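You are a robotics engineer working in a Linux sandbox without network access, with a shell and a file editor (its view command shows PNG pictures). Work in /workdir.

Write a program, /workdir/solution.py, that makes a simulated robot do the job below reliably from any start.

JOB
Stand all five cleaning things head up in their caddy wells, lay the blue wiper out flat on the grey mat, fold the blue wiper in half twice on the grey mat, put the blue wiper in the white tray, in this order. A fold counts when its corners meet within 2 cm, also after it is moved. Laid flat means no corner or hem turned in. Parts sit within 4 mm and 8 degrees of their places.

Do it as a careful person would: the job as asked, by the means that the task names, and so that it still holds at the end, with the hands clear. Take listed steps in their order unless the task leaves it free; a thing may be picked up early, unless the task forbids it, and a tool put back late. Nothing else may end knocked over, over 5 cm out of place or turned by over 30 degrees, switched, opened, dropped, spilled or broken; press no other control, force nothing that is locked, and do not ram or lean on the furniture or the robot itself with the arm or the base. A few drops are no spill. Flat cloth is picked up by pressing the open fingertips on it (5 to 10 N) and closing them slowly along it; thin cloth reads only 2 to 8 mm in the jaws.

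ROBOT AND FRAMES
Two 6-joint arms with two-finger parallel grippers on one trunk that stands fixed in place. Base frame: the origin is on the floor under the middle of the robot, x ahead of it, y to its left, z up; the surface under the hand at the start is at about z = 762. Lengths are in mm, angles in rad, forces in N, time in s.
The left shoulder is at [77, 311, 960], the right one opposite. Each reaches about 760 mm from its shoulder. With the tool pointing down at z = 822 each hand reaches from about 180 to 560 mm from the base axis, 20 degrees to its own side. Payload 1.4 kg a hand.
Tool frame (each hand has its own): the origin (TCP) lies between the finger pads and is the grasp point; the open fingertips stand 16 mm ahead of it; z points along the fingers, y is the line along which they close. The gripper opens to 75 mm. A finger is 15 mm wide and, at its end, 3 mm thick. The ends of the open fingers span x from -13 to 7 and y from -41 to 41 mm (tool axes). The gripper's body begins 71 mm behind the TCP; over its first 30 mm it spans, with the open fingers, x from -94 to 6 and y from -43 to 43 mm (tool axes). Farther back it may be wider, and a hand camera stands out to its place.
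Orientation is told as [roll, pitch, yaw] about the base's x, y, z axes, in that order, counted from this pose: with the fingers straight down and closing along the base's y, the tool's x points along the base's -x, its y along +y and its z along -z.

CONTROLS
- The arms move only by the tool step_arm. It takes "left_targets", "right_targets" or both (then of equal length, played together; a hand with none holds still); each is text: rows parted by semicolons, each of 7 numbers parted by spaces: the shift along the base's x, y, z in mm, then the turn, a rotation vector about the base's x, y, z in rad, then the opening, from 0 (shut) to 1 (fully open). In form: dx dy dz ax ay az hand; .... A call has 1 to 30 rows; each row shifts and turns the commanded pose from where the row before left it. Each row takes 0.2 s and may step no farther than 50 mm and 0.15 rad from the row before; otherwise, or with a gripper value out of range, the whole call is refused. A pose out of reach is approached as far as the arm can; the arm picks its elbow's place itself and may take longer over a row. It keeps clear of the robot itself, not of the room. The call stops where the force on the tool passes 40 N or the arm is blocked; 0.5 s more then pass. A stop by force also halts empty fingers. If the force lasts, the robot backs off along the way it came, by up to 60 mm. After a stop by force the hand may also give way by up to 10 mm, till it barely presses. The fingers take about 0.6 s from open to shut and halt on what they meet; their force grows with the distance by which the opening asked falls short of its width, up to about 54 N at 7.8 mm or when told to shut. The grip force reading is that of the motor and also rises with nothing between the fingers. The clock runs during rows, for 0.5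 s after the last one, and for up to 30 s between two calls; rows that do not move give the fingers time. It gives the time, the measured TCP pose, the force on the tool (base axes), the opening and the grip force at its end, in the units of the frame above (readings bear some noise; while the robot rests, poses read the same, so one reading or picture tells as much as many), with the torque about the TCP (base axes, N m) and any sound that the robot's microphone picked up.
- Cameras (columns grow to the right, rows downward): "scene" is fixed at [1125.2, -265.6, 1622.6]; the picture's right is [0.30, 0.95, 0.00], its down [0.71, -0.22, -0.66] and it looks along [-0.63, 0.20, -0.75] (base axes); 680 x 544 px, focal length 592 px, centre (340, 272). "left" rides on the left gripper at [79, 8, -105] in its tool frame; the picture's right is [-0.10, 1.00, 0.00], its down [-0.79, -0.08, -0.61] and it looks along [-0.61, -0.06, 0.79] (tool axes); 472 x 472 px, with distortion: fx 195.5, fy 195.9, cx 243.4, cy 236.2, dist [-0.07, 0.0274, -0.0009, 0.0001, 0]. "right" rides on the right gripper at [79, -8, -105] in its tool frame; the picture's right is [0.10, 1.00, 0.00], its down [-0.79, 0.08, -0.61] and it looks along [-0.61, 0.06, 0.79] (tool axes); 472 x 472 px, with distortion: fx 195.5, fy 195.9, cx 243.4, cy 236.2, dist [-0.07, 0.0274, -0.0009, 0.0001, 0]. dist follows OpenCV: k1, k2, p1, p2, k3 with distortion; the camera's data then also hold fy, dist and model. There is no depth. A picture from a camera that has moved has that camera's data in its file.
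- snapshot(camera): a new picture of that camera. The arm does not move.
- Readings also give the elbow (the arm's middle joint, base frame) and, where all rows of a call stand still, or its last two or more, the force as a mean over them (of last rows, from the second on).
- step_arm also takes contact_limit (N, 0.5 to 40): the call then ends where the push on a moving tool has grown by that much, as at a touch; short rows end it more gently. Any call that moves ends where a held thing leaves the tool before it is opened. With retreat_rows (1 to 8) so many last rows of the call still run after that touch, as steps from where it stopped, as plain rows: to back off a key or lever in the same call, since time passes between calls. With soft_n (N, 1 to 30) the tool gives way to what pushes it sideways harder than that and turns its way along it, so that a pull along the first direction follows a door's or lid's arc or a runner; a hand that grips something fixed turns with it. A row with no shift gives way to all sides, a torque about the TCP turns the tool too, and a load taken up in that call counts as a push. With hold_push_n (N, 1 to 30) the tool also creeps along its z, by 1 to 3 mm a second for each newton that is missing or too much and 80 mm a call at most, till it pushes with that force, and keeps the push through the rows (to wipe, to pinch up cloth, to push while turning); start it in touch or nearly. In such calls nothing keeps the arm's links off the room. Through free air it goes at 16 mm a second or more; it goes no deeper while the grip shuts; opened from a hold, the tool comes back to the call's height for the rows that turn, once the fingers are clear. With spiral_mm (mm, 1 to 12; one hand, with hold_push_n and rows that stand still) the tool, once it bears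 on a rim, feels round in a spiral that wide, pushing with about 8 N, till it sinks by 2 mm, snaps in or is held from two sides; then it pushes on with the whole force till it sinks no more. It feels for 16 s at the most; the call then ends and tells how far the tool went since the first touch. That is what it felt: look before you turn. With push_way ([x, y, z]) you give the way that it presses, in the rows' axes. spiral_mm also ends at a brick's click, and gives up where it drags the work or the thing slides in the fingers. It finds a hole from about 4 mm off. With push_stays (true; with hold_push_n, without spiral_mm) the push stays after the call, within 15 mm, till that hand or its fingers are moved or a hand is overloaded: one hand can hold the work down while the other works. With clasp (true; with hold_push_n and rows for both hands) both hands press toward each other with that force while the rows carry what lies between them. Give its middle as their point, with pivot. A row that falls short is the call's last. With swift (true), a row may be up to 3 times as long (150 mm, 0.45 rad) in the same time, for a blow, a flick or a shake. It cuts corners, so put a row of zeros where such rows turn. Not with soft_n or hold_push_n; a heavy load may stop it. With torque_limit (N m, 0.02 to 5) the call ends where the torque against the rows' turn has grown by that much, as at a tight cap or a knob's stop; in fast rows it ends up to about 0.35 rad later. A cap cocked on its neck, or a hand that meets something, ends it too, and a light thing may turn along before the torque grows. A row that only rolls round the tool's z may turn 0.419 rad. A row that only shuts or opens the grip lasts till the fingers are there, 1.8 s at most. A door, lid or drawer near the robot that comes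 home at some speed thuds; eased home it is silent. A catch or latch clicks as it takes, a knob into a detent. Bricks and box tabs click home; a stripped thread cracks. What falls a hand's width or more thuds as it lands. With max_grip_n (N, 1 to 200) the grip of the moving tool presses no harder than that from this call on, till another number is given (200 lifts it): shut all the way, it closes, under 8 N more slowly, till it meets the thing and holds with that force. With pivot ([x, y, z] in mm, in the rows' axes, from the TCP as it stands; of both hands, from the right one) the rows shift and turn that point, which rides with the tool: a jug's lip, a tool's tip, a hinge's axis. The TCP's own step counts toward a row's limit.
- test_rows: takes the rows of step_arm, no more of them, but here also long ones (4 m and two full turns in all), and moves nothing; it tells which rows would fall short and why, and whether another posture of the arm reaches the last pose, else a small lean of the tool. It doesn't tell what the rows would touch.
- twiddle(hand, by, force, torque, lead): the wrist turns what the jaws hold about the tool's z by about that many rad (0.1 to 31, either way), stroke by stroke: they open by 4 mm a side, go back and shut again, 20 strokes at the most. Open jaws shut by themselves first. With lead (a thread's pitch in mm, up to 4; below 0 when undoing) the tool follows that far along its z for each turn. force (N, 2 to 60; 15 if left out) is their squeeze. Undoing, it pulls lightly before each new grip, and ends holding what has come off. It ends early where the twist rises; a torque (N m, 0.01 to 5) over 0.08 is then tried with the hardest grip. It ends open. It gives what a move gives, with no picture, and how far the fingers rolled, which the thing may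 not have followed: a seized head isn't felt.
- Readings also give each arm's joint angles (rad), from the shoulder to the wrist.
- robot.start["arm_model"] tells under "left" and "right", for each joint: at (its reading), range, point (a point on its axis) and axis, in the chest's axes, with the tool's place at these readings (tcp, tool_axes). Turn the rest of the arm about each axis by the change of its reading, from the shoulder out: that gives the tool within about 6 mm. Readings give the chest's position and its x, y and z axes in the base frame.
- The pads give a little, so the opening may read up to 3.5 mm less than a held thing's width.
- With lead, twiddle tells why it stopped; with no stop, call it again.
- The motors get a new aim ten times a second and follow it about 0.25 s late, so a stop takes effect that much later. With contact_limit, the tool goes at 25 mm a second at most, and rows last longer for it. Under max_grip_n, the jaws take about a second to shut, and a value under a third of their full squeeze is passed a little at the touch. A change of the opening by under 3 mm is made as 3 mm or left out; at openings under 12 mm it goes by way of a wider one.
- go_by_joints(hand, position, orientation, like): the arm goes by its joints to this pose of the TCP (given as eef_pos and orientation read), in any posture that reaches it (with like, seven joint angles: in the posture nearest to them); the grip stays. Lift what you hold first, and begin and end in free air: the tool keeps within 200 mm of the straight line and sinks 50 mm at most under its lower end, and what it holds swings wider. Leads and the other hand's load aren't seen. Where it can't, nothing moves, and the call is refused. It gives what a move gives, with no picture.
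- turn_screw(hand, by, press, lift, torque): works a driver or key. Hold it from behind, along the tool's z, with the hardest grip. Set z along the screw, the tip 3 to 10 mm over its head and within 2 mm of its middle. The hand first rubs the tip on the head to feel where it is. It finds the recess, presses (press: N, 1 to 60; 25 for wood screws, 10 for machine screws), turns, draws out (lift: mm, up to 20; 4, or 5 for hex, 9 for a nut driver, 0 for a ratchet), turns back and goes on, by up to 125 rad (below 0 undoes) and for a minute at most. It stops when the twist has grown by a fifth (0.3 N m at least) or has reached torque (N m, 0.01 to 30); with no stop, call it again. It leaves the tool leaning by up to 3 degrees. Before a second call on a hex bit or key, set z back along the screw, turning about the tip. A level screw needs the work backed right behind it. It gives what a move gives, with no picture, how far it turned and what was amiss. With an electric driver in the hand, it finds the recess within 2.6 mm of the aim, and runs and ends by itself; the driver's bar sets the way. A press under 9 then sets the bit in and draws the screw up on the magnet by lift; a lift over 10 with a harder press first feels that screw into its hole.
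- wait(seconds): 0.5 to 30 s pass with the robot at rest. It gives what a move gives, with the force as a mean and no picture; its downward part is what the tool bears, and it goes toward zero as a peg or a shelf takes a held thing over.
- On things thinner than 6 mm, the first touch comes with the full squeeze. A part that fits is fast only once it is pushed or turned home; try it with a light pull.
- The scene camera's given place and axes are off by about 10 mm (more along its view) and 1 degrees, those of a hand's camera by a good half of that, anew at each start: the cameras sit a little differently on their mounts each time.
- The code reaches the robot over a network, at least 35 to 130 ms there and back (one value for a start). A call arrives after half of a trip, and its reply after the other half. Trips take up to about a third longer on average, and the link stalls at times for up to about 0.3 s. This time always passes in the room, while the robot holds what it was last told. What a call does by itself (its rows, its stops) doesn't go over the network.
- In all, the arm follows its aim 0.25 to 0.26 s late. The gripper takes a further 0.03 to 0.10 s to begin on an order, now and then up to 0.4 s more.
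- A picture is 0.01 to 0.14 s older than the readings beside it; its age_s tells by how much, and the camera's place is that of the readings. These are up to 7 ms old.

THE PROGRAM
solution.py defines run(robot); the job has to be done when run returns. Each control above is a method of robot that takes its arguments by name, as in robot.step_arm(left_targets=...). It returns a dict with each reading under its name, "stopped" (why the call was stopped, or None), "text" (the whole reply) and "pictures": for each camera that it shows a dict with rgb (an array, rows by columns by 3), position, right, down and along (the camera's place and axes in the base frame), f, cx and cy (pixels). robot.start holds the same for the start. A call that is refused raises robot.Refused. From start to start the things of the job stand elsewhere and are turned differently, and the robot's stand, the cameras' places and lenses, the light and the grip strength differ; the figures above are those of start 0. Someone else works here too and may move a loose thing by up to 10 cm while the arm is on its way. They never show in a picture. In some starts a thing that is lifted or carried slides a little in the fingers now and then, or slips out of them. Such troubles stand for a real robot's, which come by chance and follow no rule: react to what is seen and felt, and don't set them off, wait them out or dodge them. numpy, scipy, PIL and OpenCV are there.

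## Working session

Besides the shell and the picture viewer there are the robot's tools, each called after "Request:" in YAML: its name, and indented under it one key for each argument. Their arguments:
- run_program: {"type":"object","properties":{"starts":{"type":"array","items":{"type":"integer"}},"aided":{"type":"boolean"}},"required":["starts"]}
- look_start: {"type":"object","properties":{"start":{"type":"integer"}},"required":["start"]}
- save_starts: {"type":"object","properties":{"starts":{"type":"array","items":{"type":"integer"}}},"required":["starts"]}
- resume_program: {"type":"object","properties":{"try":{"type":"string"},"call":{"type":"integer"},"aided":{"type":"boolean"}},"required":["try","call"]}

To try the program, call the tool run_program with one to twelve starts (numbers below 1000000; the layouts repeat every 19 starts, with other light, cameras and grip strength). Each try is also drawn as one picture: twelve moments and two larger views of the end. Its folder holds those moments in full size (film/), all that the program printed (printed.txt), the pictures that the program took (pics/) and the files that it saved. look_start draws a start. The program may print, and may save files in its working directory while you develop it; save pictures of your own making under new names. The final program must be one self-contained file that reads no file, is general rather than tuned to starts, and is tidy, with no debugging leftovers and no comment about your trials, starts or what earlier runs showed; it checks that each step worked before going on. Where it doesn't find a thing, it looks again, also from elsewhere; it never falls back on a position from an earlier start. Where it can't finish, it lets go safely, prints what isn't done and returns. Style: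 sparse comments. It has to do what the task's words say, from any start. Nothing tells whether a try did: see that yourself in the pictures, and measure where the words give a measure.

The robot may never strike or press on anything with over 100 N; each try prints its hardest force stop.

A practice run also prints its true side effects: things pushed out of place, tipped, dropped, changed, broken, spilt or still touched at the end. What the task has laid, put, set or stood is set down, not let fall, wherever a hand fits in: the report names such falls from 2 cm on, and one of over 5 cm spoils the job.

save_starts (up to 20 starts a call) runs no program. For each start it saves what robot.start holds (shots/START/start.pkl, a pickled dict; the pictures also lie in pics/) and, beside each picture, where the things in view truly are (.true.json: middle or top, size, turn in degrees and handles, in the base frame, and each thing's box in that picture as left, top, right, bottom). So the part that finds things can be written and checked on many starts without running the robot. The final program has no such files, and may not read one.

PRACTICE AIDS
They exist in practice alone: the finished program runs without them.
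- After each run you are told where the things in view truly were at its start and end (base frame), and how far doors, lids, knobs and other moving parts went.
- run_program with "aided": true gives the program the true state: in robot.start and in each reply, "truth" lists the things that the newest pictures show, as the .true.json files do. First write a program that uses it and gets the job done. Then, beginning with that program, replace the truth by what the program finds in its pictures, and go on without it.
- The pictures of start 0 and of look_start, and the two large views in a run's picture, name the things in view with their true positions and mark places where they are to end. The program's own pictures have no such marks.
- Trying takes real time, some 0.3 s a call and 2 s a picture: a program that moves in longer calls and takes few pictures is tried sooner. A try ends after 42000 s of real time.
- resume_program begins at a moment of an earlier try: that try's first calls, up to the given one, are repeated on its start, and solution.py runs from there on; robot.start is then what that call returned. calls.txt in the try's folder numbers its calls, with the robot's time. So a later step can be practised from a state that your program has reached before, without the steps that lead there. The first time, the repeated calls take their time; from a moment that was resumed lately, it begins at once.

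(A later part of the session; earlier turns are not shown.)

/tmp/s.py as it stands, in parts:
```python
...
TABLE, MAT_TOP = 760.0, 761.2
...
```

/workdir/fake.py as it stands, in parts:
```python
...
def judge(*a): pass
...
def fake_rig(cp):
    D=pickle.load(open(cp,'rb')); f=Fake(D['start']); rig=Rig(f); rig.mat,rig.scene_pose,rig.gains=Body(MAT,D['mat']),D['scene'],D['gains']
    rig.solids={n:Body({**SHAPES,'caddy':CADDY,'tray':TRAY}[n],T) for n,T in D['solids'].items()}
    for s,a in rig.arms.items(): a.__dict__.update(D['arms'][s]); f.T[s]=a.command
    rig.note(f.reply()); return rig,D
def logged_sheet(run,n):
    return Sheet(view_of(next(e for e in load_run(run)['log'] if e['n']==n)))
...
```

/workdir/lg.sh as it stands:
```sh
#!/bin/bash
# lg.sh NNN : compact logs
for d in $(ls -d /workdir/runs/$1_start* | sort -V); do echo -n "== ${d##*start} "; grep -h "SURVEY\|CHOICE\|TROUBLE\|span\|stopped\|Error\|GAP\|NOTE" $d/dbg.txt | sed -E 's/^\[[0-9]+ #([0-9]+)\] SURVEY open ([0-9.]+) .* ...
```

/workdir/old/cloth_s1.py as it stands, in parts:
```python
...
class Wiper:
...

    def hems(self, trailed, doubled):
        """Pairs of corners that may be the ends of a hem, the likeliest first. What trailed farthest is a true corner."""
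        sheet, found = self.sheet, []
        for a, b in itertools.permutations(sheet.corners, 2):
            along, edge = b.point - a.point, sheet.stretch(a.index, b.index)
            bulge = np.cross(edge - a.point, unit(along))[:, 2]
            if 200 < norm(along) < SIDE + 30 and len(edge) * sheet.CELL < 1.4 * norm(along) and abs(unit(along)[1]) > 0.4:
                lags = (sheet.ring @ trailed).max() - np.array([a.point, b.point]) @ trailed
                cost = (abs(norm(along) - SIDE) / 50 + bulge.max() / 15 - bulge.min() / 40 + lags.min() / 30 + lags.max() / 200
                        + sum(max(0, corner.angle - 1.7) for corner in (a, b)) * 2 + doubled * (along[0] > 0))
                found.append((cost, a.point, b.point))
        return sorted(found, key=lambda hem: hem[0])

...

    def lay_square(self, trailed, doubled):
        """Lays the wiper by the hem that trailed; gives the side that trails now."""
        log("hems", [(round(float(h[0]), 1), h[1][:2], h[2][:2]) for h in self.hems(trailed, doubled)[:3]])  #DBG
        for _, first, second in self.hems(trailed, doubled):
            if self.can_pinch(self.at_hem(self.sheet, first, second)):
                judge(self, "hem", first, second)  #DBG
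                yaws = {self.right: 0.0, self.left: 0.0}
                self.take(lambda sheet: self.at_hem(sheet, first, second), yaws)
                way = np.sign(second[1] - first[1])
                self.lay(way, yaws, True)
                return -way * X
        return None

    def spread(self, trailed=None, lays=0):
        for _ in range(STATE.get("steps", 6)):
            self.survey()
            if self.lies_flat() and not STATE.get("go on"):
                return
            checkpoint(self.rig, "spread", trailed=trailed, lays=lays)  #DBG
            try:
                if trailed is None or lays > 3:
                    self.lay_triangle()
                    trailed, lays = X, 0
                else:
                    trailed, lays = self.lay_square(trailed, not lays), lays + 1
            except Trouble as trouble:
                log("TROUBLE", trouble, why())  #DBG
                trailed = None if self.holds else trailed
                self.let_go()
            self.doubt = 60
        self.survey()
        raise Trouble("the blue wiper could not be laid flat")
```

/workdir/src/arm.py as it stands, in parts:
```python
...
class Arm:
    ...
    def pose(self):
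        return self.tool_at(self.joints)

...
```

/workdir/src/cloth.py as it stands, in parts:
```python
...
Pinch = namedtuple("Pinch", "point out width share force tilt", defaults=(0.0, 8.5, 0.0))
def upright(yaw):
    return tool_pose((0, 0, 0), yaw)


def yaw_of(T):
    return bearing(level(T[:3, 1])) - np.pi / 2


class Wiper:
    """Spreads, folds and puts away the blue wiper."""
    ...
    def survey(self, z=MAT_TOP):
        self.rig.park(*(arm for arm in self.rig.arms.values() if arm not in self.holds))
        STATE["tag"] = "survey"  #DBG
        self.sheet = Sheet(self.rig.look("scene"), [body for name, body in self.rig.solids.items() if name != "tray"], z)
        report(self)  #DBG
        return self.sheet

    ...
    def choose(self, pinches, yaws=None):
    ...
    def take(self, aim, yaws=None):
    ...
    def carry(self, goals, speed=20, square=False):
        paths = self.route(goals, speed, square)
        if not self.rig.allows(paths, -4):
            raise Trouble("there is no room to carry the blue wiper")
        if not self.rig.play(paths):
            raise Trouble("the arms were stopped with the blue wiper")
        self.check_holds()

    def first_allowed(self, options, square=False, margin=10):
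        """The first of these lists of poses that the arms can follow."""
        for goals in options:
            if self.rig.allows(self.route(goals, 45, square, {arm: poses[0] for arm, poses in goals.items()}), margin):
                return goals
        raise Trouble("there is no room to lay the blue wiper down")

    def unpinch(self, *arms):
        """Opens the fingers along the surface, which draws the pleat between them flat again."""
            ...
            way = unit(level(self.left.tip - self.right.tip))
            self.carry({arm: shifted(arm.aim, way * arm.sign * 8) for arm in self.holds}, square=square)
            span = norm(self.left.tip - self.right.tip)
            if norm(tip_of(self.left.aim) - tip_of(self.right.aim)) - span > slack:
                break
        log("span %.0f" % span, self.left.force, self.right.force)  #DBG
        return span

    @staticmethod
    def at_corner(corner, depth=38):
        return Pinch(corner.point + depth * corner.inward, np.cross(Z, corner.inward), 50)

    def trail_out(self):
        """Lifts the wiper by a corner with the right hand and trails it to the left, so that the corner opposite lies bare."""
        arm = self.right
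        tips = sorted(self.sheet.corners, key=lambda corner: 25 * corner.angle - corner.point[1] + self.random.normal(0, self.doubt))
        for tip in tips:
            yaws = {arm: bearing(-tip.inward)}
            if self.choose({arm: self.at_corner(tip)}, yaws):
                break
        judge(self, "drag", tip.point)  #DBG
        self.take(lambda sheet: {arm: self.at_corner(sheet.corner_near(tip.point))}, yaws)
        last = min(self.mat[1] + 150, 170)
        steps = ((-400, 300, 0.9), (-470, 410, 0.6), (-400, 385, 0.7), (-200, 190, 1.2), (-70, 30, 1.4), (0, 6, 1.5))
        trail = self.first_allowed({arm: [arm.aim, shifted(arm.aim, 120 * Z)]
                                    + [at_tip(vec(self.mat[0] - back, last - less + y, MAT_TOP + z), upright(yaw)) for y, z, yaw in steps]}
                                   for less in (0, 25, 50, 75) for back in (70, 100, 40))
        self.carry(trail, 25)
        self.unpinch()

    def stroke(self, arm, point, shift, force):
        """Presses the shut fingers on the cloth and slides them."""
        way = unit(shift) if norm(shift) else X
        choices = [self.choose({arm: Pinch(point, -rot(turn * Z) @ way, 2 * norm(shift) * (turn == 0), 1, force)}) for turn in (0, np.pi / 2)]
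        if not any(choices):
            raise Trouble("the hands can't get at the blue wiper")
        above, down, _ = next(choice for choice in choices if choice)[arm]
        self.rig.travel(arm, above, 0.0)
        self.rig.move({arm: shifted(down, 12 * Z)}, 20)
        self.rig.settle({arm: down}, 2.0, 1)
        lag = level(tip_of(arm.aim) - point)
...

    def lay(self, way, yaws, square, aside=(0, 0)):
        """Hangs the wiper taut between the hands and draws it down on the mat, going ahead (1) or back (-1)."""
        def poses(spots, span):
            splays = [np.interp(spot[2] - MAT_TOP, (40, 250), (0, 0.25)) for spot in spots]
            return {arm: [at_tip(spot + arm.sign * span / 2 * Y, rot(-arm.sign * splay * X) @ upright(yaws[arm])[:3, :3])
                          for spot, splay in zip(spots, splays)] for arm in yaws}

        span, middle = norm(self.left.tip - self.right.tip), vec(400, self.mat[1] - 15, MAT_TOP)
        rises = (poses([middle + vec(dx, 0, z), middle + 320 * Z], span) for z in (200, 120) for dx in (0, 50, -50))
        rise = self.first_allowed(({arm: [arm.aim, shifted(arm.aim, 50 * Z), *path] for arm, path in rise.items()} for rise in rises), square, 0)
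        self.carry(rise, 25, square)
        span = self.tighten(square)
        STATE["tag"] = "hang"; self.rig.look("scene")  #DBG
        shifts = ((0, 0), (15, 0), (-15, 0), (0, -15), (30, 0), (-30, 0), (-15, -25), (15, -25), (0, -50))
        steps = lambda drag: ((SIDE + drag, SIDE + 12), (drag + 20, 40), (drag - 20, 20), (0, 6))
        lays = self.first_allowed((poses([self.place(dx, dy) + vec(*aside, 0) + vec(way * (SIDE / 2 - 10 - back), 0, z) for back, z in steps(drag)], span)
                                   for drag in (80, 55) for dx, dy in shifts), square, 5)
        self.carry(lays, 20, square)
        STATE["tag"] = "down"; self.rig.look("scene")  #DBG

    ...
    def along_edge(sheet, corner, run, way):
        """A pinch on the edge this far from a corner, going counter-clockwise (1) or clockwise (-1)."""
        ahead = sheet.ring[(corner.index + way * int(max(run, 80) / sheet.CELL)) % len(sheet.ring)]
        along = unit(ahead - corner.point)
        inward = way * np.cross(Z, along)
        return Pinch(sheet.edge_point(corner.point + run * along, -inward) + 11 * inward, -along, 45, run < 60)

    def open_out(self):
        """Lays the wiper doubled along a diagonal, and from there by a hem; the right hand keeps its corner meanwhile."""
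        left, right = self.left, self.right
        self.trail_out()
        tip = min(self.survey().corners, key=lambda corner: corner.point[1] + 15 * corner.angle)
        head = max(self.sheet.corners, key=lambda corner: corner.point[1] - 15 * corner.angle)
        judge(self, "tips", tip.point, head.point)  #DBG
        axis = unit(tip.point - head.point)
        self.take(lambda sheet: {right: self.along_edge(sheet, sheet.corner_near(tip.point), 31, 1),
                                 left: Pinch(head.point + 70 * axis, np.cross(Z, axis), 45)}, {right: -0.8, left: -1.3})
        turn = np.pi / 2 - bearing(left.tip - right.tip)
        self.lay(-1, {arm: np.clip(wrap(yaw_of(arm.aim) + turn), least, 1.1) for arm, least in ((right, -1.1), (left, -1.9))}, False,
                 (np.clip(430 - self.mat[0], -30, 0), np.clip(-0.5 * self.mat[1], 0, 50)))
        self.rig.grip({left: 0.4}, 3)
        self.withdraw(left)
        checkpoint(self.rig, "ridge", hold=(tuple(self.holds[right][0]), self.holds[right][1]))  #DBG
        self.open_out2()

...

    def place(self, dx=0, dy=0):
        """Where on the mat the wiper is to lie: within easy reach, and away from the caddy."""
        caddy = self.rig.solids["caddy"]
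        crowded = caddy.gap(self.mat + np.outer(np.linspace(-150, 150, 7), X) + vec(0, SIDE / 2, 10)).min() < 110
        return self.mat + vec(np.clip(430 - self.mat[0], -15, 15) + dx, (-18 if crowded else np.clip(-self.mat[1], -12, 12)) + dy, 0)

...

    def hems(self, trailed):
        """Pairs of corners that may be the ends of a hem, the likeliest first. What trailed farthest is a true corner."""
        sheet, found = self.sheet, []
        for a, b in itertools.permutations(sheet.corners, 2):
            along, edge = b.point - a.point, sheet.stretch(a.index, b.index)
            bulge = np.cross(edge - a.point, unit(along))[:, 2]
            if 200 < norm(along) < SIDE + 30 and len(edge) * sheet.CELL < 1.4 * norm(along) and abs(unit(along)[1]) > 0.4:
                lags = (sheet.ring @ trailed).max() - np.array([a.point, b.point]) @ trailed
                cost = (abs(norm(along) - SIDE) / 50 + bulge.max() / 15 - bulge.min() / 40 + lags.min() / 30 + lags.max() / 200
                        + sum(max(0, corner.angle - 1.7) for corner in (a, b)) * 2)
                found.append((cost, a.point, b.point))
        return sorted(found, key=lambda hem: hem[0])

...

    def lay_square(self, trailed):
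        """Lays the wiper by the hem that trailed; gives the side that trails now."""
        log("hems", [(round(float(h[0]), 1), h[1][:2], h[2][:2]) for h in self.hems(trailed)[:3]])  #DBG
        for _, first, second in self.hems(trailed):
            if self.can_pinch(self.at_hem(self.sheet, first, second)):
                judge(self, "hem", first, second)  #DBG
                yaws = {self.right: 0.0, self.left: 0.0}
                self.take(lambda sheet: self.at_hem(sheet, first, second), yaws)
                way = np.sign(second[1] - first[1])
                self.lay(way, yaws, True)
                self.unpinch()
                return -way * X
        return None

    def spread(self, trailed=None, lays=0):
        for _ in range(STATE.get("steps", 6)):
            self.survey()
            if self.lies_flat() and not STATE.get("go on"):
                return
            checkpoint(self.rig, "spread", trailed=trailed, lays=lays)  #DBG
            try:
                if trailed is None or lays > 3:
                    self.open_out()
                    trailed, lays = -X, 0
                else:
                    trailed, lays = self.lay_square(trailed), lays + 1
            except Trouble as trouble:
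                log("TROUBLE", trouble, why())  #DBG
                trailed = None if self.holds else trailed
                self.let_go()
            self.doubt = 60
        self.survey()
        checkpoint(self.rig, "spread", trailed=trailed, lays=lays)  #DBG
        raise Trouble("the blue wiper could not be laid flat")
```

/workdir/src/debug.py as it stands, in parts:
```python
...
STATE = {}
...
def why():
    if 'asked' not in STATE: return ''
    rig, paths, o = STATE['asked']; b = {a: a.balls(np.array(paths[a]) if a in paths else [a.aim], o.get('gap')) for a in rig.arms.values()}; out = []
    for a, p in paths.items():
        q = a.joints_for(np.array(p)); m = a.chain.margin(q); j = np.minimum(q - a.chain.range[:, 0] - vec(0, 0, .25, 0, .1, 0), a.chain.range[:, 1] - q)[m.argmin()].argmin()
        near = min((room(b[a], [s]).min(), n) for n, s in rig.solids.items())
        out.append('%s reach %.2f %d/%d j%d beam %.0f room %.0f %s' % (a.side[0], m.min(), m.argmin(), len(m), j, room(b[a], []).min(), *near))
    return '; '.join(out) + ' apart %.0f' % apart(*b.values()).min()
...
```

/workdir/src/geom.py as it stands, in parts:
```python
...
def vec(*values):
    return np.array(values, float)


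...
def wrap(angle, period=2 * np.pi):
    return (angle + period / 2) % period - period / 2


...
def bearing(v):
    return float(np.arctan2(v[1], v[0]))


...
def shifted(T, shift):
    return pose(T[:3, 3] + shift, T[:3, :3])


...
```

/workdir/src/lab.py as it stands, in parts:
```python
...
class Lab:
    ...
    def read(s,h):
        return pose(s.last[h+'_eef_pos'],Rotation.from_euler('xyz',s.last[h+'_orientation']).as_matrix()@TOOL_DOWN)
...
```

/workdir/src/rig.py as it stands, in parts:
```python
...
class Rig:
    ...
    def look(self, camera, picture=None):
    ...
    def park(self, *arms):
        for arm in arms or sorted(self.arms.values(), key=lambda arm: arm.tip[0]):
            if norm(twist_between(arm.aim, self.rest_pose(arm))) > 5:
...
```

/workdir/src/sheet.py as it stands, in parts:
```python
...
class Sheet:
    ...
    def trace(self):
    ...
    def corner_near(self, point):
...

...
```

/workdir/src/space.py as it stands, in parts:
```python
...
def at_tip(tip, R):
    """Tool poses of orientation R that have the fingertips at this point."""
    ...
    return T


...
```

Request:
run_program:
  starts: [0,1,2,3,4,5,6,7,16,10]
  aided: true

```text
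start 0: the program ran to its end; ended at 178 s after 104 calls; force stops 0; side effects: none; picture: runs/039_start0/film.png
truly, at the start (base frame, mm): cleaning caddy middle [390.0, 441.0, 778.0], turned -166.0 degrees; alcohol dispenser middle [415.0, 206.0, 806.0], turned 11.0 degrees; swab tube middle [405.0, 326.0, 803.0], turned 45.0 degrees; flux pen middle [266.0, 281.0, 767.0], turned 1.0 degrees; board brush middle [335.0, 279.0, 776.0], turned 3.0 degrees; cleaning gel bottle middle [536.0, 252.0, 804.0], turned 68.0 degrees; blue wiper middle [356.0, -339.0, 783.0], its own corners [[290.0, -286.0, 769.0], [348.0, -405.0, 761.0], [368.0, -409.0, 761.0], [383.0, -223.0, 763.0]], 27% lying open; grey mat top [455.0, -50.0, 762.0], turned -90.0 degrees; wiper tray top [600.0, -375.0, 764.0], turned -90.0 degrees; white tray middle [600.0, -375.0, 772.0], turned -90.0 degrees
truly, at the end (base frame, mm): cleaning caddy middle [390.0, 441.0, 778.0], turned -166.0 degrees; alcohol dispenser middle [415.0, 206.0, 806.0], turned 11.0 degrees; swab tube middle [405.0, 326.0, 803.0], turned 45.0 degrees; flux pen middle [266.0, 281.0, 767.0], turned 1.0 degrees; board brush middle [335.0, 279.0, 776.0], turned 3.0 degrees; cleaning gel bottle middle [536.0, 252.0, 804.0], turned 68.0 degrees; blue wiper middle [323.0, -16.0, 768.0], its own corners [[436.0, 18.0, 763.0], [281.0, -173.0, 763.0], [456.0, -65.0, 763.0], [346.0, 128.0, 763.0]], 46% lying open; grey mat top [455.0, -50.0, 762.0], turned -90.0 degrees; wiper tray top [600.0, -375.0, 764.0], turned -90.0 degrees; white tray middle [600.0, -375.0, 772.0], turned -90.0 degrees
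EXCEPTION

start 1: the program ran to its end; ended at 209 s after 141 calls; force stops 0; side effects: none; picture: runs/039_start1/film.png
truly, at the start (base frame, mm): cleaning caddy middle [528.0, 207.0, 779.0], turned 106.0 degrees; alcohol dispenser middle [410.0, 150.0, 806.0], turned -85.0 degrees; swab tube middle [412.0, 240.0, 803.0], turned -127.0 degrees; flux pen middle [236.0, 288.0, 767.0], turned 164.0 degrees; board brush middle [334.0, 226.0, 776.0], turned 0.0 degrees; cleaning gel bottle middle [347.0, 129.0, 804.0], turned -113.0 degrees; blue wiper middle [314.0, -441.0, 784.0], its own corners [[269.0, -379.0, 762.0], [291.0, -492.0, 772.0], [319.0, -508.0, 761.0], [362.0, -343.0, 761.0]], 23% lying open; grey mat top [455.0, -100.0, 762.0], turned -90.0 degrees; wiper tray top [635.0, -425.0, 764.0], turned -83.0 degrees; white tray middle [635.0, -425.0, 772.0], turned -83.0 degrees
truly, at the end (base frame, mm): cleaning caddy middle [528.0, 207.0, 779.0], turned 106.0 degrees; alcohol dispenser middle [410.0, 150.0, 806.0], turned -85.0 degrees; swab tube middle [412.0, 240.0, 803.0], turned -127.0 degrees; flux pen middle [236.0, 288.0, 767.0], turned 164.0 degrees; board brush middle [334.0, 226.0, 776.0], turned 0.0 degrees; cleaning gel bottle middle [347.0, 129.0, 804.0], turned -113.0 degrees; blue wiper middle [475.0, -121.0, 766.0], its own corners [[585.0, 41.0, 763.0], [552.0, -242.0, 763.0], [401.0, -299.0, 763.0], [311.0, -20.0, 763.0]], 78% lying open; grey mat top [455.0, -100.0, 762.0], turned -90.0 degrees; wiper tray top [635.0, -425.0, 764.0], turned -83.0 degrees; white tray middle [635.0, -425.0, 772.0], turned -83.0 degrees
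EXCEPTION

start 2: the program ran to its end; ended at 220 s after 126 calls; force stops 0; side effects: none; picture: runs/039_start2/film.png
truly, at the start (base frame, mm): cleaning caddy middle [511.0, 219.0, 779.0], turned 111.0 degrees; alcohol dispenser middle [398.0, 198.0, 806.0], turned 71.0 degrees; swab tube middle [390.0, 267.0, 803.0], turned -8.0 degrees; flux pen middle [243.0, 273.0, 777.0], turned -3.0 degrees; board brush middle [286.0, 275.0, 776.0], turned 0.0 degrees; cleaning gel bottle middle [275.0, 395.0, 804.0], turned 141.0 degrees; blue wiper middle [301.0, -392.0, 778.0], its own corners [[234.0, -342.0, 761.0], [266.0, -470.0, 788.0], [317.0, -462.0, 772.0], [351.0, -276.0, 761.0]], 30% lying open; grey mat top [405.0, -50.0, 762.0], turned -90.0 degrees; wiper tray top [571.0, -380.0, 764.0], turned -95.0 degrees; white tray middle [571.0, -380.0, 772.0], turned -95.0 degrees
truly, at the end (base frame, mm): cleaning caddy middle [511.0, 219.0, 779.0], turned 111.0 degrees; alcohol dispenser middle [398.0, 198.0, 806.0], turned 71.0 degrees; swab tube middle [390.0, 267.0, 803.0], turned -8.0 degrees; flux pen middle [243.0, 273.0, 777.0], turned -3.0 degrees; board brush middle [286.0, 275.0, 776.0], turned 0.0 degrees; cleaning gel bottle middle [275.0, 395.0, 804.0], turned 141.0 degrees; blue wiper middle [450.0, -78.0, 766.0], its own corners [[558.0, 96.0, 764.0], [527.0, -182.0, 763.0], [371.0, -254.0, 769.0], [275.0, 15.0, 779.0]], 82% lying open; grey mat top [405.0, -50.0, 762.0], turned -90.0 degrees; wiper tray top [571.0, -380.0, 764.0], turned -95.0 degrees; white tray middle [571.0, -380.0, 772.0], turned -95.0 degrees; white plastic bag middle [631.0, 560.0, 788.0]
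EXCEPTION

start 3: the program ran to its end; ended at 197 s after 117 calls; force stops 0; side effects: none; picture: runs/039_start3/film.png
truly, at the start (base frame, mm): cleaning caddy middle [514.0, 508.0, 778.0], turned 103.0 degrees; alcohol dispenser middle [524.0, 282.0, 806.0], turned -141.0 degrees; swab tube middle [414.0, 513.0, 803.0], turned -1.0 degrees; flux pen middle [347.0, 408.0, 767.0], turned 15.0 degrees; board brush middle [293.0, 379.0, 776.0], turned 3.0 degrees; cleaning gel bottle middle [409.0, 344.0, 804.0], turned 85.0 degrees; blue wiper middle [289.0, -260.0, 779.0], its own corners [[230.0, -208.0, 761.0], [260.0, -343.0, 761.0], [331.0, -325.0, 774.0], [337.0, -153.0, 761.0]], 27% lying open; grey mat top [405.0, 50.0, 762.0], turned -90.0 degrees; wiper tray top [628.0, -277.0, 764.0], turned -88.0 degrees
truly, at the end (base frame, mm): cleaning caddy middle [514.0, 508.0, 778.0], turned 103.0 degrees; alcohol dispenser middle [524.0, 282.0, 806.0], turned -141.0 degrees; swab tube middle [414.0, 513.0, 803.0], turned -1.0 degrees; flux pen middle [347.0, 408.0, 767.0], turned 15.0 degrees; board brush middle [293.0, 379.0, 776.0], turned 3.0 degrees; cleaning gel bottle middle [409.0, 344.0, 804.0], turned 85.0 degrees; blue wiper middle [320.0, 64.0, 771.0], its own corners [[432.0, 38.0, 763.0], [279.0, -104.0, 763.0], [437.0, 96.0, 763.0], [268.0, 217.0, 763.0]], 38% lying open; grey mat top [405.0, 50.0, 762.0], turned -90.0 degrees; wiper tray top [628.0, -277.0, 764.0], turned -88.0 degrees
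EXCEPTION

start 4: the program ran to its end; ended at 153 s after 98 calls; force stops 0; side effects: none; picture: runs/039_start4/film.png
truly, at the start (base frame, mm): cleaning caddy middle [582.0, 373.0, 778.0], turned -88.0 degrees; alcohol dispenser middle [486.0, 301.0, 806.0], turned -71.0 degrees; swab tube middle [470.0, 513.0, 803.0], turned -132.0 degrees; flux pen middle [312.0, 366.0, 767.0], turned -5.0 degrees; board brush middle [386.0, 376.0, 776.0], turned 0.0 degrees; cleaning gel bottle middle [720.0, 378.0, 804.0], turned -149.0 degrees; blue wiper middle [402.0, -250.0, 780.0], its own corners [[353.0, -205.0, 762.0], [352.0, -314.0, 782.0], [437.0, -320.0, 772.0], [475.0, -178.0, 761.0]], 25% lying open; grey mat top [505.0, 50.0, 762.0], turned -90.0 degrees; wiper tray top [668.0, -266.0, 764.0], turned -86.0 degrees
truly, at the end (base frame, mm): cleaning caddy middle [582.0, 373.0, 778.0], turned -88.0 degrees; alcohol dispenser middle [486.0, 301.0, 806.0], turned -71.0 degrees; swab tube middle [470.0, 513.0, 803.0], turned -132.0 degrees; flux pen middle [312.0, 366.0, 767.0], turned -5.0 degrees; board brush middle [386.0, 376.0, 776.0], turned 0.0 degrees; cleaning gel bottle middle [720.0, 378.0, 804.0], turned -149.0 degrees; blue wiper middle [371.0, 37.0, 767.0], its own corners [[514.0, 0.0, 763.0], [291.0, -122.0, 761.0], [480.0, 49.0, 764.0], [347.0, 204.0, 774.0]], 47% lying open; grey mat top [505.0, 50.0, 762.0], turned -90.0 degrees; wiper tray top [668.0, -266.0, 764.0], turned -86.0 degrees
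EXCEPTION

start 5: the program ran to its end; ended at 154 s after 107 calls; force stops 0; side effects: none; picture: runs/039_start5/film.png
truly, at the start (base frame, mm): cleaning caddy middle [617.0, 363.0, 778.0], turned 118.0 degrees; alcohol dispenser middle [532.0, 200.0, 808.0], turned 84.0 degrees; swab tube middle [348.0, 455.0, 803.0], turned -98.0 degrees; flux pen middle [433.0, 408.0, 767.0], turned 12.0 degrees; board brush middle [386.0, 326.0, 776.0], turned 0.0 degrees; cleaning gel bottle middle [488.0, 325.0, 804.0], turned 19.0 degrees; blue wiper middle [406.0, -305.0, 781.0], its own corners [[349.0, -243.0, 763.0], [373.0, -376.0, 776.0], [420.0, -378.0, 782.0], [451.0, -212.0, 761.0]], 26% lying open; grey mat top [505.0, 0.0, 762.0], turned -90.0 degrees; wiper tray top [650.0, -325.0, 764.0], turned -90.0 degrees
truly, at the end (base frame, mm): cleaning caddy middle [617.0, 363.0, 778.0], turned 118.0 degrees; alcohol dispenser middle [532.0, 200.0, 808.0], turned 84.0 degrees; swab tube middle [348.0, 455.0, 803.0], turned -98.0 degrees; flux pen middle [433.0, 408.0, 767.0], turned 12.0 degrees; board brush middle [386.0, 326.0, 776.0], turned 0.0 degrees; cleaning gel bottle middle [488.0, 325.0, 804.0], turned 19.0 degrees; blue wiper middle [442.0, -3.0, 771.0], its own corners [[446.0, -105.0, 766.0], [417.0, -142.0, 765.0], [496.0, -53.0, 771.0], [390.0, 164.0, 781.0]], 37% lying open; grey mat top [505.0, 0.0, 762.0], turned -90.0 degrees; wiper tray top [650.0, -325.0, 764.0], turned -90.0 degrees
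EXCEPTION

start 6: the program ran to its end; ended at 165 s after 96 calls; force stops 0; side effects: none; picture: runs/039_start6/film.png
truly, at the start (base frame, mm): cleaning caddy middle [584.0, 328.0, 778.0], turned 80.0 degrees; alcohol dispenser middle [381.0, 247.0, 806.0], turned -101.0 degrees; swab tube middle [445.0, 327.0, 803.0], turned 67.0 degrees; flux pen middle [197.0, 372.0, 768.0], turned -179.0 degrees; board brush middle [283.0, 325.0, 776.0], turned -1.0 degrees; cleaning gel bottle middle [290.0, 440.0, 804.0], turned 176.0 degrees; blue wiper middle [300.0, -296.0, 782.0], its own corners [[245.0, -243.0, 761.0], [271.0, -364.0, 768.0], [300.0, -360.0, 782.0], [360.0, -226.0, 760.0]], 27% lying open; grey mat top [405.0, 0.0, 762.0], turned -90.0 degrees; wiper tray top [564.0, -329.0, 764.0], turned -85.0 degrees; white plastic bag middle [631.0, 610.0, 788.0]
truly, at the end (base frame, mm): cleaning caddy middle [584.0, 328.0, 778.0], turned 80.0 degrees; alcohol dispenser middle [381.0, 247.0, 806.0], turned -101.0 degrees; swab tube middle [445.0, 327.0, 803.0], turned 67.0 degrees; flux pen middle [197.0, 372.0, 768.0], turned -179.0 degrees; board brush middle [283.0, 325.0, 776.0], turned -1.0 degrees; cleaning gel bottle middle [290.0, 440.0, 804.0], turned 176.0 degrees; blue wiper middle [326.0, 0.0, 770.0], its own corners [[423.0, -54.0, 763.0], [267.0, -129.0, 762.0], [407.0, -52.0, 763.0], [310.0, 135.0, 763.0]], 35% lying open; grey mat top [405.0, 0.0, 762.0], turned -90.0 degrees; wiper tray top [564.0, -329.0, 764.0], turned -85.0 degrees; white tray middle [564.0, -329.0, 772.0], turned -85.0 degrees
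EXCEPTION

start 7: the program ran to its end; ended at 201 s after 127 calls; force stops 0; side effects: none; picture: runs/039_start7/film.png
truly, at the start (base frame, mm): cleaning caddy middle [527.0, 471.0, 778.0], turned -147.0 degrees; alcohol dispenser middle [405.0, 338.0, 806.0], turned -57.0 degrees; swab tube middle [371.0, 465.0, 803.0], turned -90.0 degrees; flux pen middle [244.0, 432.0, 777.0], turned 0.0 degrees; board brush middle [288.0, 425.0, 776.0], turned -3.0 degrees; cleaning gel bottle middle [229.0, 342.0, 804.0], turned -93.0 degrees; blue wiper middle [313.0, -239.0, 779.0], its own corners [[264.0, -199.0, 761.0], [279.0, -318.0, 770.0], [318.0, -296.0, 789.0], [380.0, -165.0, 761.0]], 27% lying open; grey mat top [405.0, 100.0, 762.0], turned -90.0 degrees; wiper tray top [618.0, -209.0, 764.0], turned -77.0 degrees; white tray middle [618.0, -209.0, 772.0], turned -77.0 degrees
truly, at the end (base frame, mm): cleaning caddy middle [527.0, 471.0, 778.0], turned -147.0 degrees; alcohol dispenser middle [405.0, 338.0, 806.0], turned -57.0 degrees; swab tube middle [371.0, 465.0, 803.0], turned -90.0 degrees; flux pen middle [244.0, 432.0, 777.0], turned 0.0 degrees; board brush middle [288.0, 425.0, 776.0], turned -3.0 degrees; cleaning gel bottle middle [229.0, 342.0, 804.0], turned -93.0 degrees; blue wiper middle [473.0, 140.0, 767.0], its own corners [[578.0, 221.0, 765.0], [556.0, -45.0, 779.0], [565.0, 236.0, 765.0], [329.0, 213.0, 765.0]], 45% lying open; grey mat top [405.0, 100.0, 762.0], turned -90.0 degrees; wiper tray top [618.0, -209.0, 764.0], turned -77.0 degrees
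EXCEPTION

start 16: the program ran to its end; ended at 79 s after 52 calls; force stops 0; side effects: none; picture: runs/039_start16/film.png
truly, at the start (base frame, mm): cleaning caddy middle [650.0, 264.0, 778.0], turned -40.0 degrees; alcohol dispenser middle [470.0, 150.0, 806.0], turned -97.0 degrees; swab tube middle [450.0, 335.0, 803.0], turned 86.0 degrees; flux pen middle [345.0, 228.0, 777.0], turned 0.0 degrees; board brush middle [386.0, 226.0, 776.0], turned 0.0 degrees; cleaning gel bottle middle [448.0, 217.0, 804.0], turned 139.0 degrees; blue wiper middle [395.0, -436.0, 780.0], its own corners [[340.0, -368.0, 761.0], [327.0, -489.0, 783.0], [388.0, -508.0, 766.0], [476.0, -382.0, 761.0]], 28% lying open; grey mat top [505.0, -100.0, 762.0], turned -90.0 degrees; wiper tray top [650.0, -425.0, 764.0], turned -90.0 degrees
truly, at the end (base frame, mm): cleaning caddy middle [650.0, 264.0, 778.0], turned -40.0 degrees; alcohol dispenser middle [470.0, 150.0, 806.0], turned -97.0 degrees; swab tube middle [450.0, 335.0, 803.0], turned 86.0 degrees; flux pen middle [345.0, 228.0, 777.0], turned 0.0 degrees; board brush middle [386.0, 226.0, 776.0], turned 0.0 degrees; cleaning gel bottle middle [448.0, 217.0, 804.0], turned 139.0 degrees; blue wiper middle [395.0, -436.0, 780.0], its own corners [[340.0, -368.0, 761.0], [327.0, -489.0, 783.0], [388.0, -508.0, 766.0], [476.0, -382.0, 761.0]], 28% lying open; grey mat top [505.0, -100.0, 762.0], turned -90.0 degrees; wiper tray top [650.0, -425.0, 764.0], turned -90.0 degrees; white tray middle [650.0, -425.0, 772.0], turned -90.0 degrees
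EXCEPTION

start 10: the program ran to its end; ended at 205 s after 122 calls; force stops 0; side effects: none; picture: runs/039_start10/film.png
truly, at the start (base frame, mm): cleaning caddy middle [661.0, 266.0, 779.0], turned 94.0 degrees; alcohol dispenser middle [456.0, 257.0, 806.0], turned -16.0 degrees; swab tube middle [484.0, 482.0, 803.0], turned 68.0 degrees; flux pen middle [294.0, 332.0, 777.0], turned 0.0 degrees; board brush middle [344.0, 331.0, 776.0], turned 5.0 degrees; cleaning gel bottle middle [520.0, 406.0, 804.0], turned 41.0 degrees; blue wiper middle [315.0, -343.0, 777.0], its own corners [[275.0, -294.0, 761.0], [264.0, -423.0, 761.0], [301.0, -407.0, 786.0], [389.0, -263.0, 761.0]], 28% lying open; grey mat top [455.0, 0.0, 762.0], turned -90.0 degrees; wiper tray top [613.0, -331.0, 764.0], turned -87.0 degrees; white tray middle [613.0, -331.0, 772.0], turned -87.0 degrees
truly, at the end (base frame, mm): cleaning caddy middle [661.0, 266.0, 779.0], turned 94.0 degrees; alcohol dispenser middle [456.0, 257.0, 806.0], turned -16.0 degrees; swab tube middle [484.0, 482.0, 803.0], turned 68.0 degrees; flux pen middle [294.0, 332.0, 777.0], turned 0.0 degrees; board brush middle [344.0, 331.0, 776.0], turned 5.0 degrees; cleaning gel bottle middle [520.0, 406.0, 804.0], turned 41.0 degrees; blue wiper middle [443.0, -12.0, 763.0], its own corners [[297.0, -153.0, 763.0], [587.0, -164.0, 763.0], [591.0, 128.0, 763.0], [305.0, 127.0, 768.0]], 97% lying open; grey mat top [455.0, 0.0, 762.0], turned -90.0 degrees; wiper tray top [613.0, -331.0, 764.0], turned -87.0 degrees; white tray middle [613.0, -331.0, 772.0], turned -87.0 degrees
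EXCEPTION
```

```bash
cd /workdir && ./lg.sh 039; rm -f v/a.png; python3 sv.py '039_start*' 10 2.4
```

```text
== 0 |#48 0.27 drag [3] [1] r1.5 |#64 0.42 tips [1 3] [39. 56] r1.9 l2.2 s256 |#91 0.45 apex [2] [1] stroke [14.2 -24.9   4] [-1.7  2.7  6.4] |#100 0.45 apex [2] [2] TROUBLE the hands can't get at the blue wiper l reach 0.17 0/26 j3 beam 166 room 53 alcohol dispenser apart 37 |#104 0.46 
== 1 |#45 0.23 drag [3] [5] r2.0 |#61 0.45 tips [1 3] [5. 39] r0.0 l2.1 r0.0 r1.8 s272 |#108 0.37 apex [0] [7] stroke [28.9 -21.    1] [-2.   2.2  7.3] |#116 0.38 apex [0] [4] l1.8 s218 |#141 0.78 
== 2 |#48 0.3 drag [3] [7] r1.5 |#64 0.43 tips [1 3] [7. 15] r1.7 l2.5 s308 |#92 0.47 apex [0] [1] stroke [14.9 -16.7   1] [-2.5  2.7  6.2] |#101 0.47 apex [0] [3] l1.5 s248 |#126 0.82 
== 3 |#48 0.27 drag [3] [5] r0.0 r2.5 |#74 0.36 tips [1 3] [2. 2] r1.8 l2.5 s255 |#101 0.37 apex [0] [1] stroke [19.8 -21.3   5.3] [-3.1  0.8  7.3] |#110 0.37 apex [0] [1] TROUBLE the hands can't get at the blue wiper l reach 0.33 0/13 j3 beam 117 room 75 alcohol dispenser apart 23 |#117 0.38 
== 4 |#48 0.25 drag [3] [26] r2.0 |#66 0.36 tips [1 3] [1. 31] r2.3 l1.7 s292 |#94 0.46 apex [0] [3] TROUBLE the hands can't get at the blue wiper l reach 0.22 17/18 j3 beam 135 room 103 board brush apart 143 |#98 0.47 
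== 5 |#48 0.26 drag [3] [1] r1.9 |#66 0.35 tips [1 3] [1. 23] r0.0 l1.5 r0.0 r0.0 TROUBLE the fingers don't get hold of the blue wiper r reach 0.54 0/1 j3 beam 213 room 140 alcohol dispenser apart 43 |#107 0.37 
== 6 |#48 0.27 drag [3] [19] LEFT r2.0 |#65 0.38 tips [1 3] [29. 26] r4.9 l2.3 s228 |#92 0.33 apex [0] [36] TROUBLE the hands can't get at the blue wiper l reach 0.30 17/18 j3 beam 109 room 37 alcohol dispenser apart 75 |#96 0.35 
== 7 |#48 0.27 drag [3] [35] r2.5 |#66 0.44 tips [1 3] [3. 36] r1.8 l1.8 s311 |#94 0.44 apex [0] [1] stroke [15.8 -20.9   3.5] [-2.9  2.3  7.4] |#102 0.44 apex [0] [2] l2.2 s204 |#127 0.45 
== 10 |#48 0.28 drag [3] [30] r1.9 |#64 0.53 tips [1 3] [1. 21] r1.9 l2.4 s319 |#90 0.47 apex [2] [2] stroke [18.9 -20.    3.1] [-2.8  2.4  7.5] |#98 0.49 apex [2] [1] l1.9 s221 |#122 0.97 
== 16 |#48 0.28 drag [0] [6] TROUBLE the hands can't get at the blue wiper r reach 0.26 0/14 j3 beam 104 room 104 alcohol dispenser apart 507 |#52 0.28 
```

View /workdir/v/a.png

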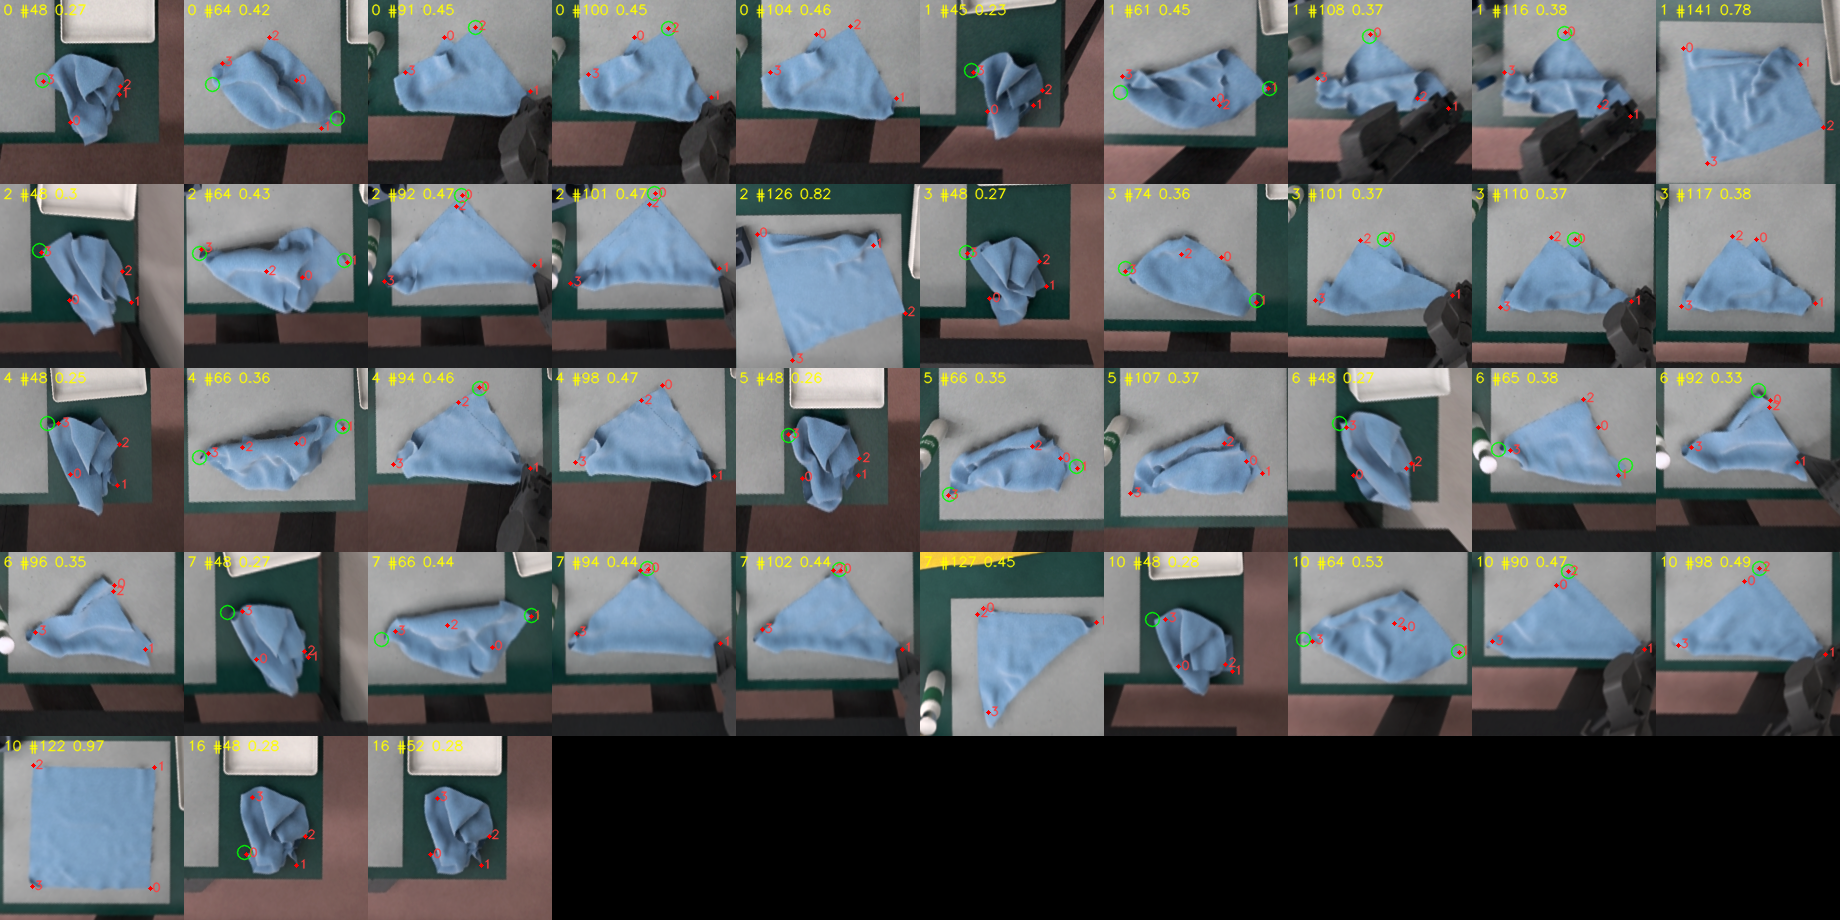

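```bash
cd /workdir && cp src/cloth.py old/cloth_s5.py
python3 - <<'E'
s=open('src/cloth.py').read()
a=s.index('    @staticmethod\n    def at_corner'); b=s.index('    def lay(self')
s=s[:a]+'''    @staticmethod
    def at_corner(corner, depth=42):
        return Pinch(corner.point + depth * corner.inward, np.cross(Z, corner.inward), 50)

    def trail_out(self):
        """Lifts the wiper by a corner with the right hand and trails it to the right; the corner opposite lies bare at the left."""
        arm = self.right
        tips = sorted(self.sheet.corners, key=lambda corner: 25 * corner.angle - corner.point[1] + self.random.normal(0, self.doubt))
        for tip in tips:
            yaws = {arm: bearing(-tip.inward)}
            if self.choose({arm: self.at_corner(tip)}, yaws):
                break
        judge(self, "drag", tip.point)  #DBG
        self.take(lambda sheet: {arm: self.at_corner(sheet.corner_near(tip.point))}, yaws)
        first = min(self.mat[1] + 110, 120)
        variant = int(self.rig.robot.start["pictures"]["scene"]["position"][0] * 10) % 2; log("NOTE variant", variant)  #DBG
        steps = ((-160, 400, 0.6), (10, 415, 0.2), (-70, 375, -0.2), (-340, 50, -1.2), (-380, 20, -1.2), (-440, 12, -1.2))
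        if variant: steps = ((-160, 400, 1.0), (10, 415, 1.0), (-70, 375, 1.0), (-340, 50, 1.0), (-380, 20, 1.0), (-440, 12, 1.0))
        trail = self.first_allowed({arm: [arm.aim, shifted(arm.aim, 120 * Z)]
                                    + [at_tip(vec(self.mat[0] - back, first - less + y, MAT_TOP + z), upright(yaw)) for y, z, yaw in steps]}
                                   for less in (0, 30, 60) for back in (80, 110, 140))
        self.carry({arm: trail[arm][:4]}, 25); STATE["tag"] = "trail"; self.rig.look("scene")
        self.carry({arm: trail[arm][4:]}, 25)

'''+s[b:]
a=s.index('    def open_out(self'); b=s.index('    def place(self')
s=s[:a]+'''    def lay_doubled(self):
        """Hangs the wiper from a line beside its diagonal, which lays it doubled with one whole hem bare."""
        left, right = self.left, self.right
        self.trail_out()
        tip = max(self.survey().corners, key=lambda corner: corner.point[1] - 15 * corner.angle)
        judge(self, "tip", tip.point)  #DBG
        self.take(lambda sheet: {left: self.along_edge(sheet, sheet.corner_near(tip.point), 70, 1)})
        turn = np.pi / 2 - bearing(left.tip - right.tip)
        self.lay(-1, {right: yaw_of(right.aim).clip(-1.1, 1.1), left: np.clip(wrap(yaw_of(left.aim) + turn), -1.9, 1.1)}, False,
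                 (np.clip(430 - self.mat[0], -30, 0), np.clip(-0.5 * self.mat[1], -20, 20) - 20))
        self.unpinch()

'''+s[b:]
s=s.replace("yaw_of(right.aim).clip(-1.1, 1.1)","np.clip(yaw_of(right.aim), -1.1, 1.1)")
s=s.replace('''                    self.open_out()
                    trailed, lays = -X, 0''','''                    self.lay_doubled()
                    trailed, lays = X, 0''').replace('self.lay_square(trailed)','self.lay_square(trailed, not lays)').replace('def lay_square(self, trailed)','def lay_square(self, trailed, doubled)').replace('self.hems(trailed)','self.hems(trailed, doubled)').replace('def hems(self, trailed)','def hems(self, trailed, doubled)').replace('for corner in (a, b)) * 2)','for corner in (a, b)) * 2 + doubled * (along[0] > 0))')
open('src/cloth.py','w').write(s)
E
cat > an2.py <<'E'
exec(open('fake.py').read())
log=lambda *a:None
def poly(S,pts):
    m=np.zeros(S.GRID.shape[:2],np.uint8); cv2.fillPoly(m,[np.int32((np.array(pts)[:,:2]-S.GRID[0,0,:2])[:,::-1]/S.CELL)],1); S.blue=np.float32(m); S.trace(); return S
for st in (0,1,2,3,4,5,6,7,9,11,13,16):
  for var in (0,1):
    run=f'runs/036_start{st}'; cp=sorted(glob.glob(run+'/cp*spread.pkl'))[0]; rig,D=fake_rig(cp); w=Wiper(rig); w.sheet=logged_sheet(run,D['n']); rig.robot.taut=310; N=[0]
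    rig.robot.start["pictures"]["scene"]["position"]=[1000.01+var*.1,0,1600]
    def sv(z=0):
        t=w.right.tip; N[0]+=1; rig.park(*(a for a in rig.arms.values() if a not in w.holds))
        return poly(w.sheet,[t+vec(0,-30,0),t+vec(90,280,0),t+vec(0,370,0),t+vec(-90,280,0)])
    w.survey=sv
    try: w.lay_doubled(); rig.park(); print(st,var,'ok',end='; ')
    except Trouble as t:
        import traceback; print(st,var,rig.mat.pose[:2,3].round(),N,'TROUBLE',t,why(),[f.name+str(f.lineno) for f in traceback.extract_tb(t.__traceback__)][2:])
E
python3 an2.py
```

```text
0 0 ok; 0 1 ok; 1 0 ok; 1 1 ok; 2 0 ok; 2 1 ok; 3 0 ok; 3 1 ok; 4 0 ok; 4 1 ok; 5 0 ok; 5 1 ok; 6 0 ok; 6 1 ok; 7 0 ok; 7 1 ok; 9 0 ok; 9 1 ok; 11 0 ok; 11 1 ok; 13 0 ok; 13 1 ok; 16 0 ok; 16 1 ok; 
```

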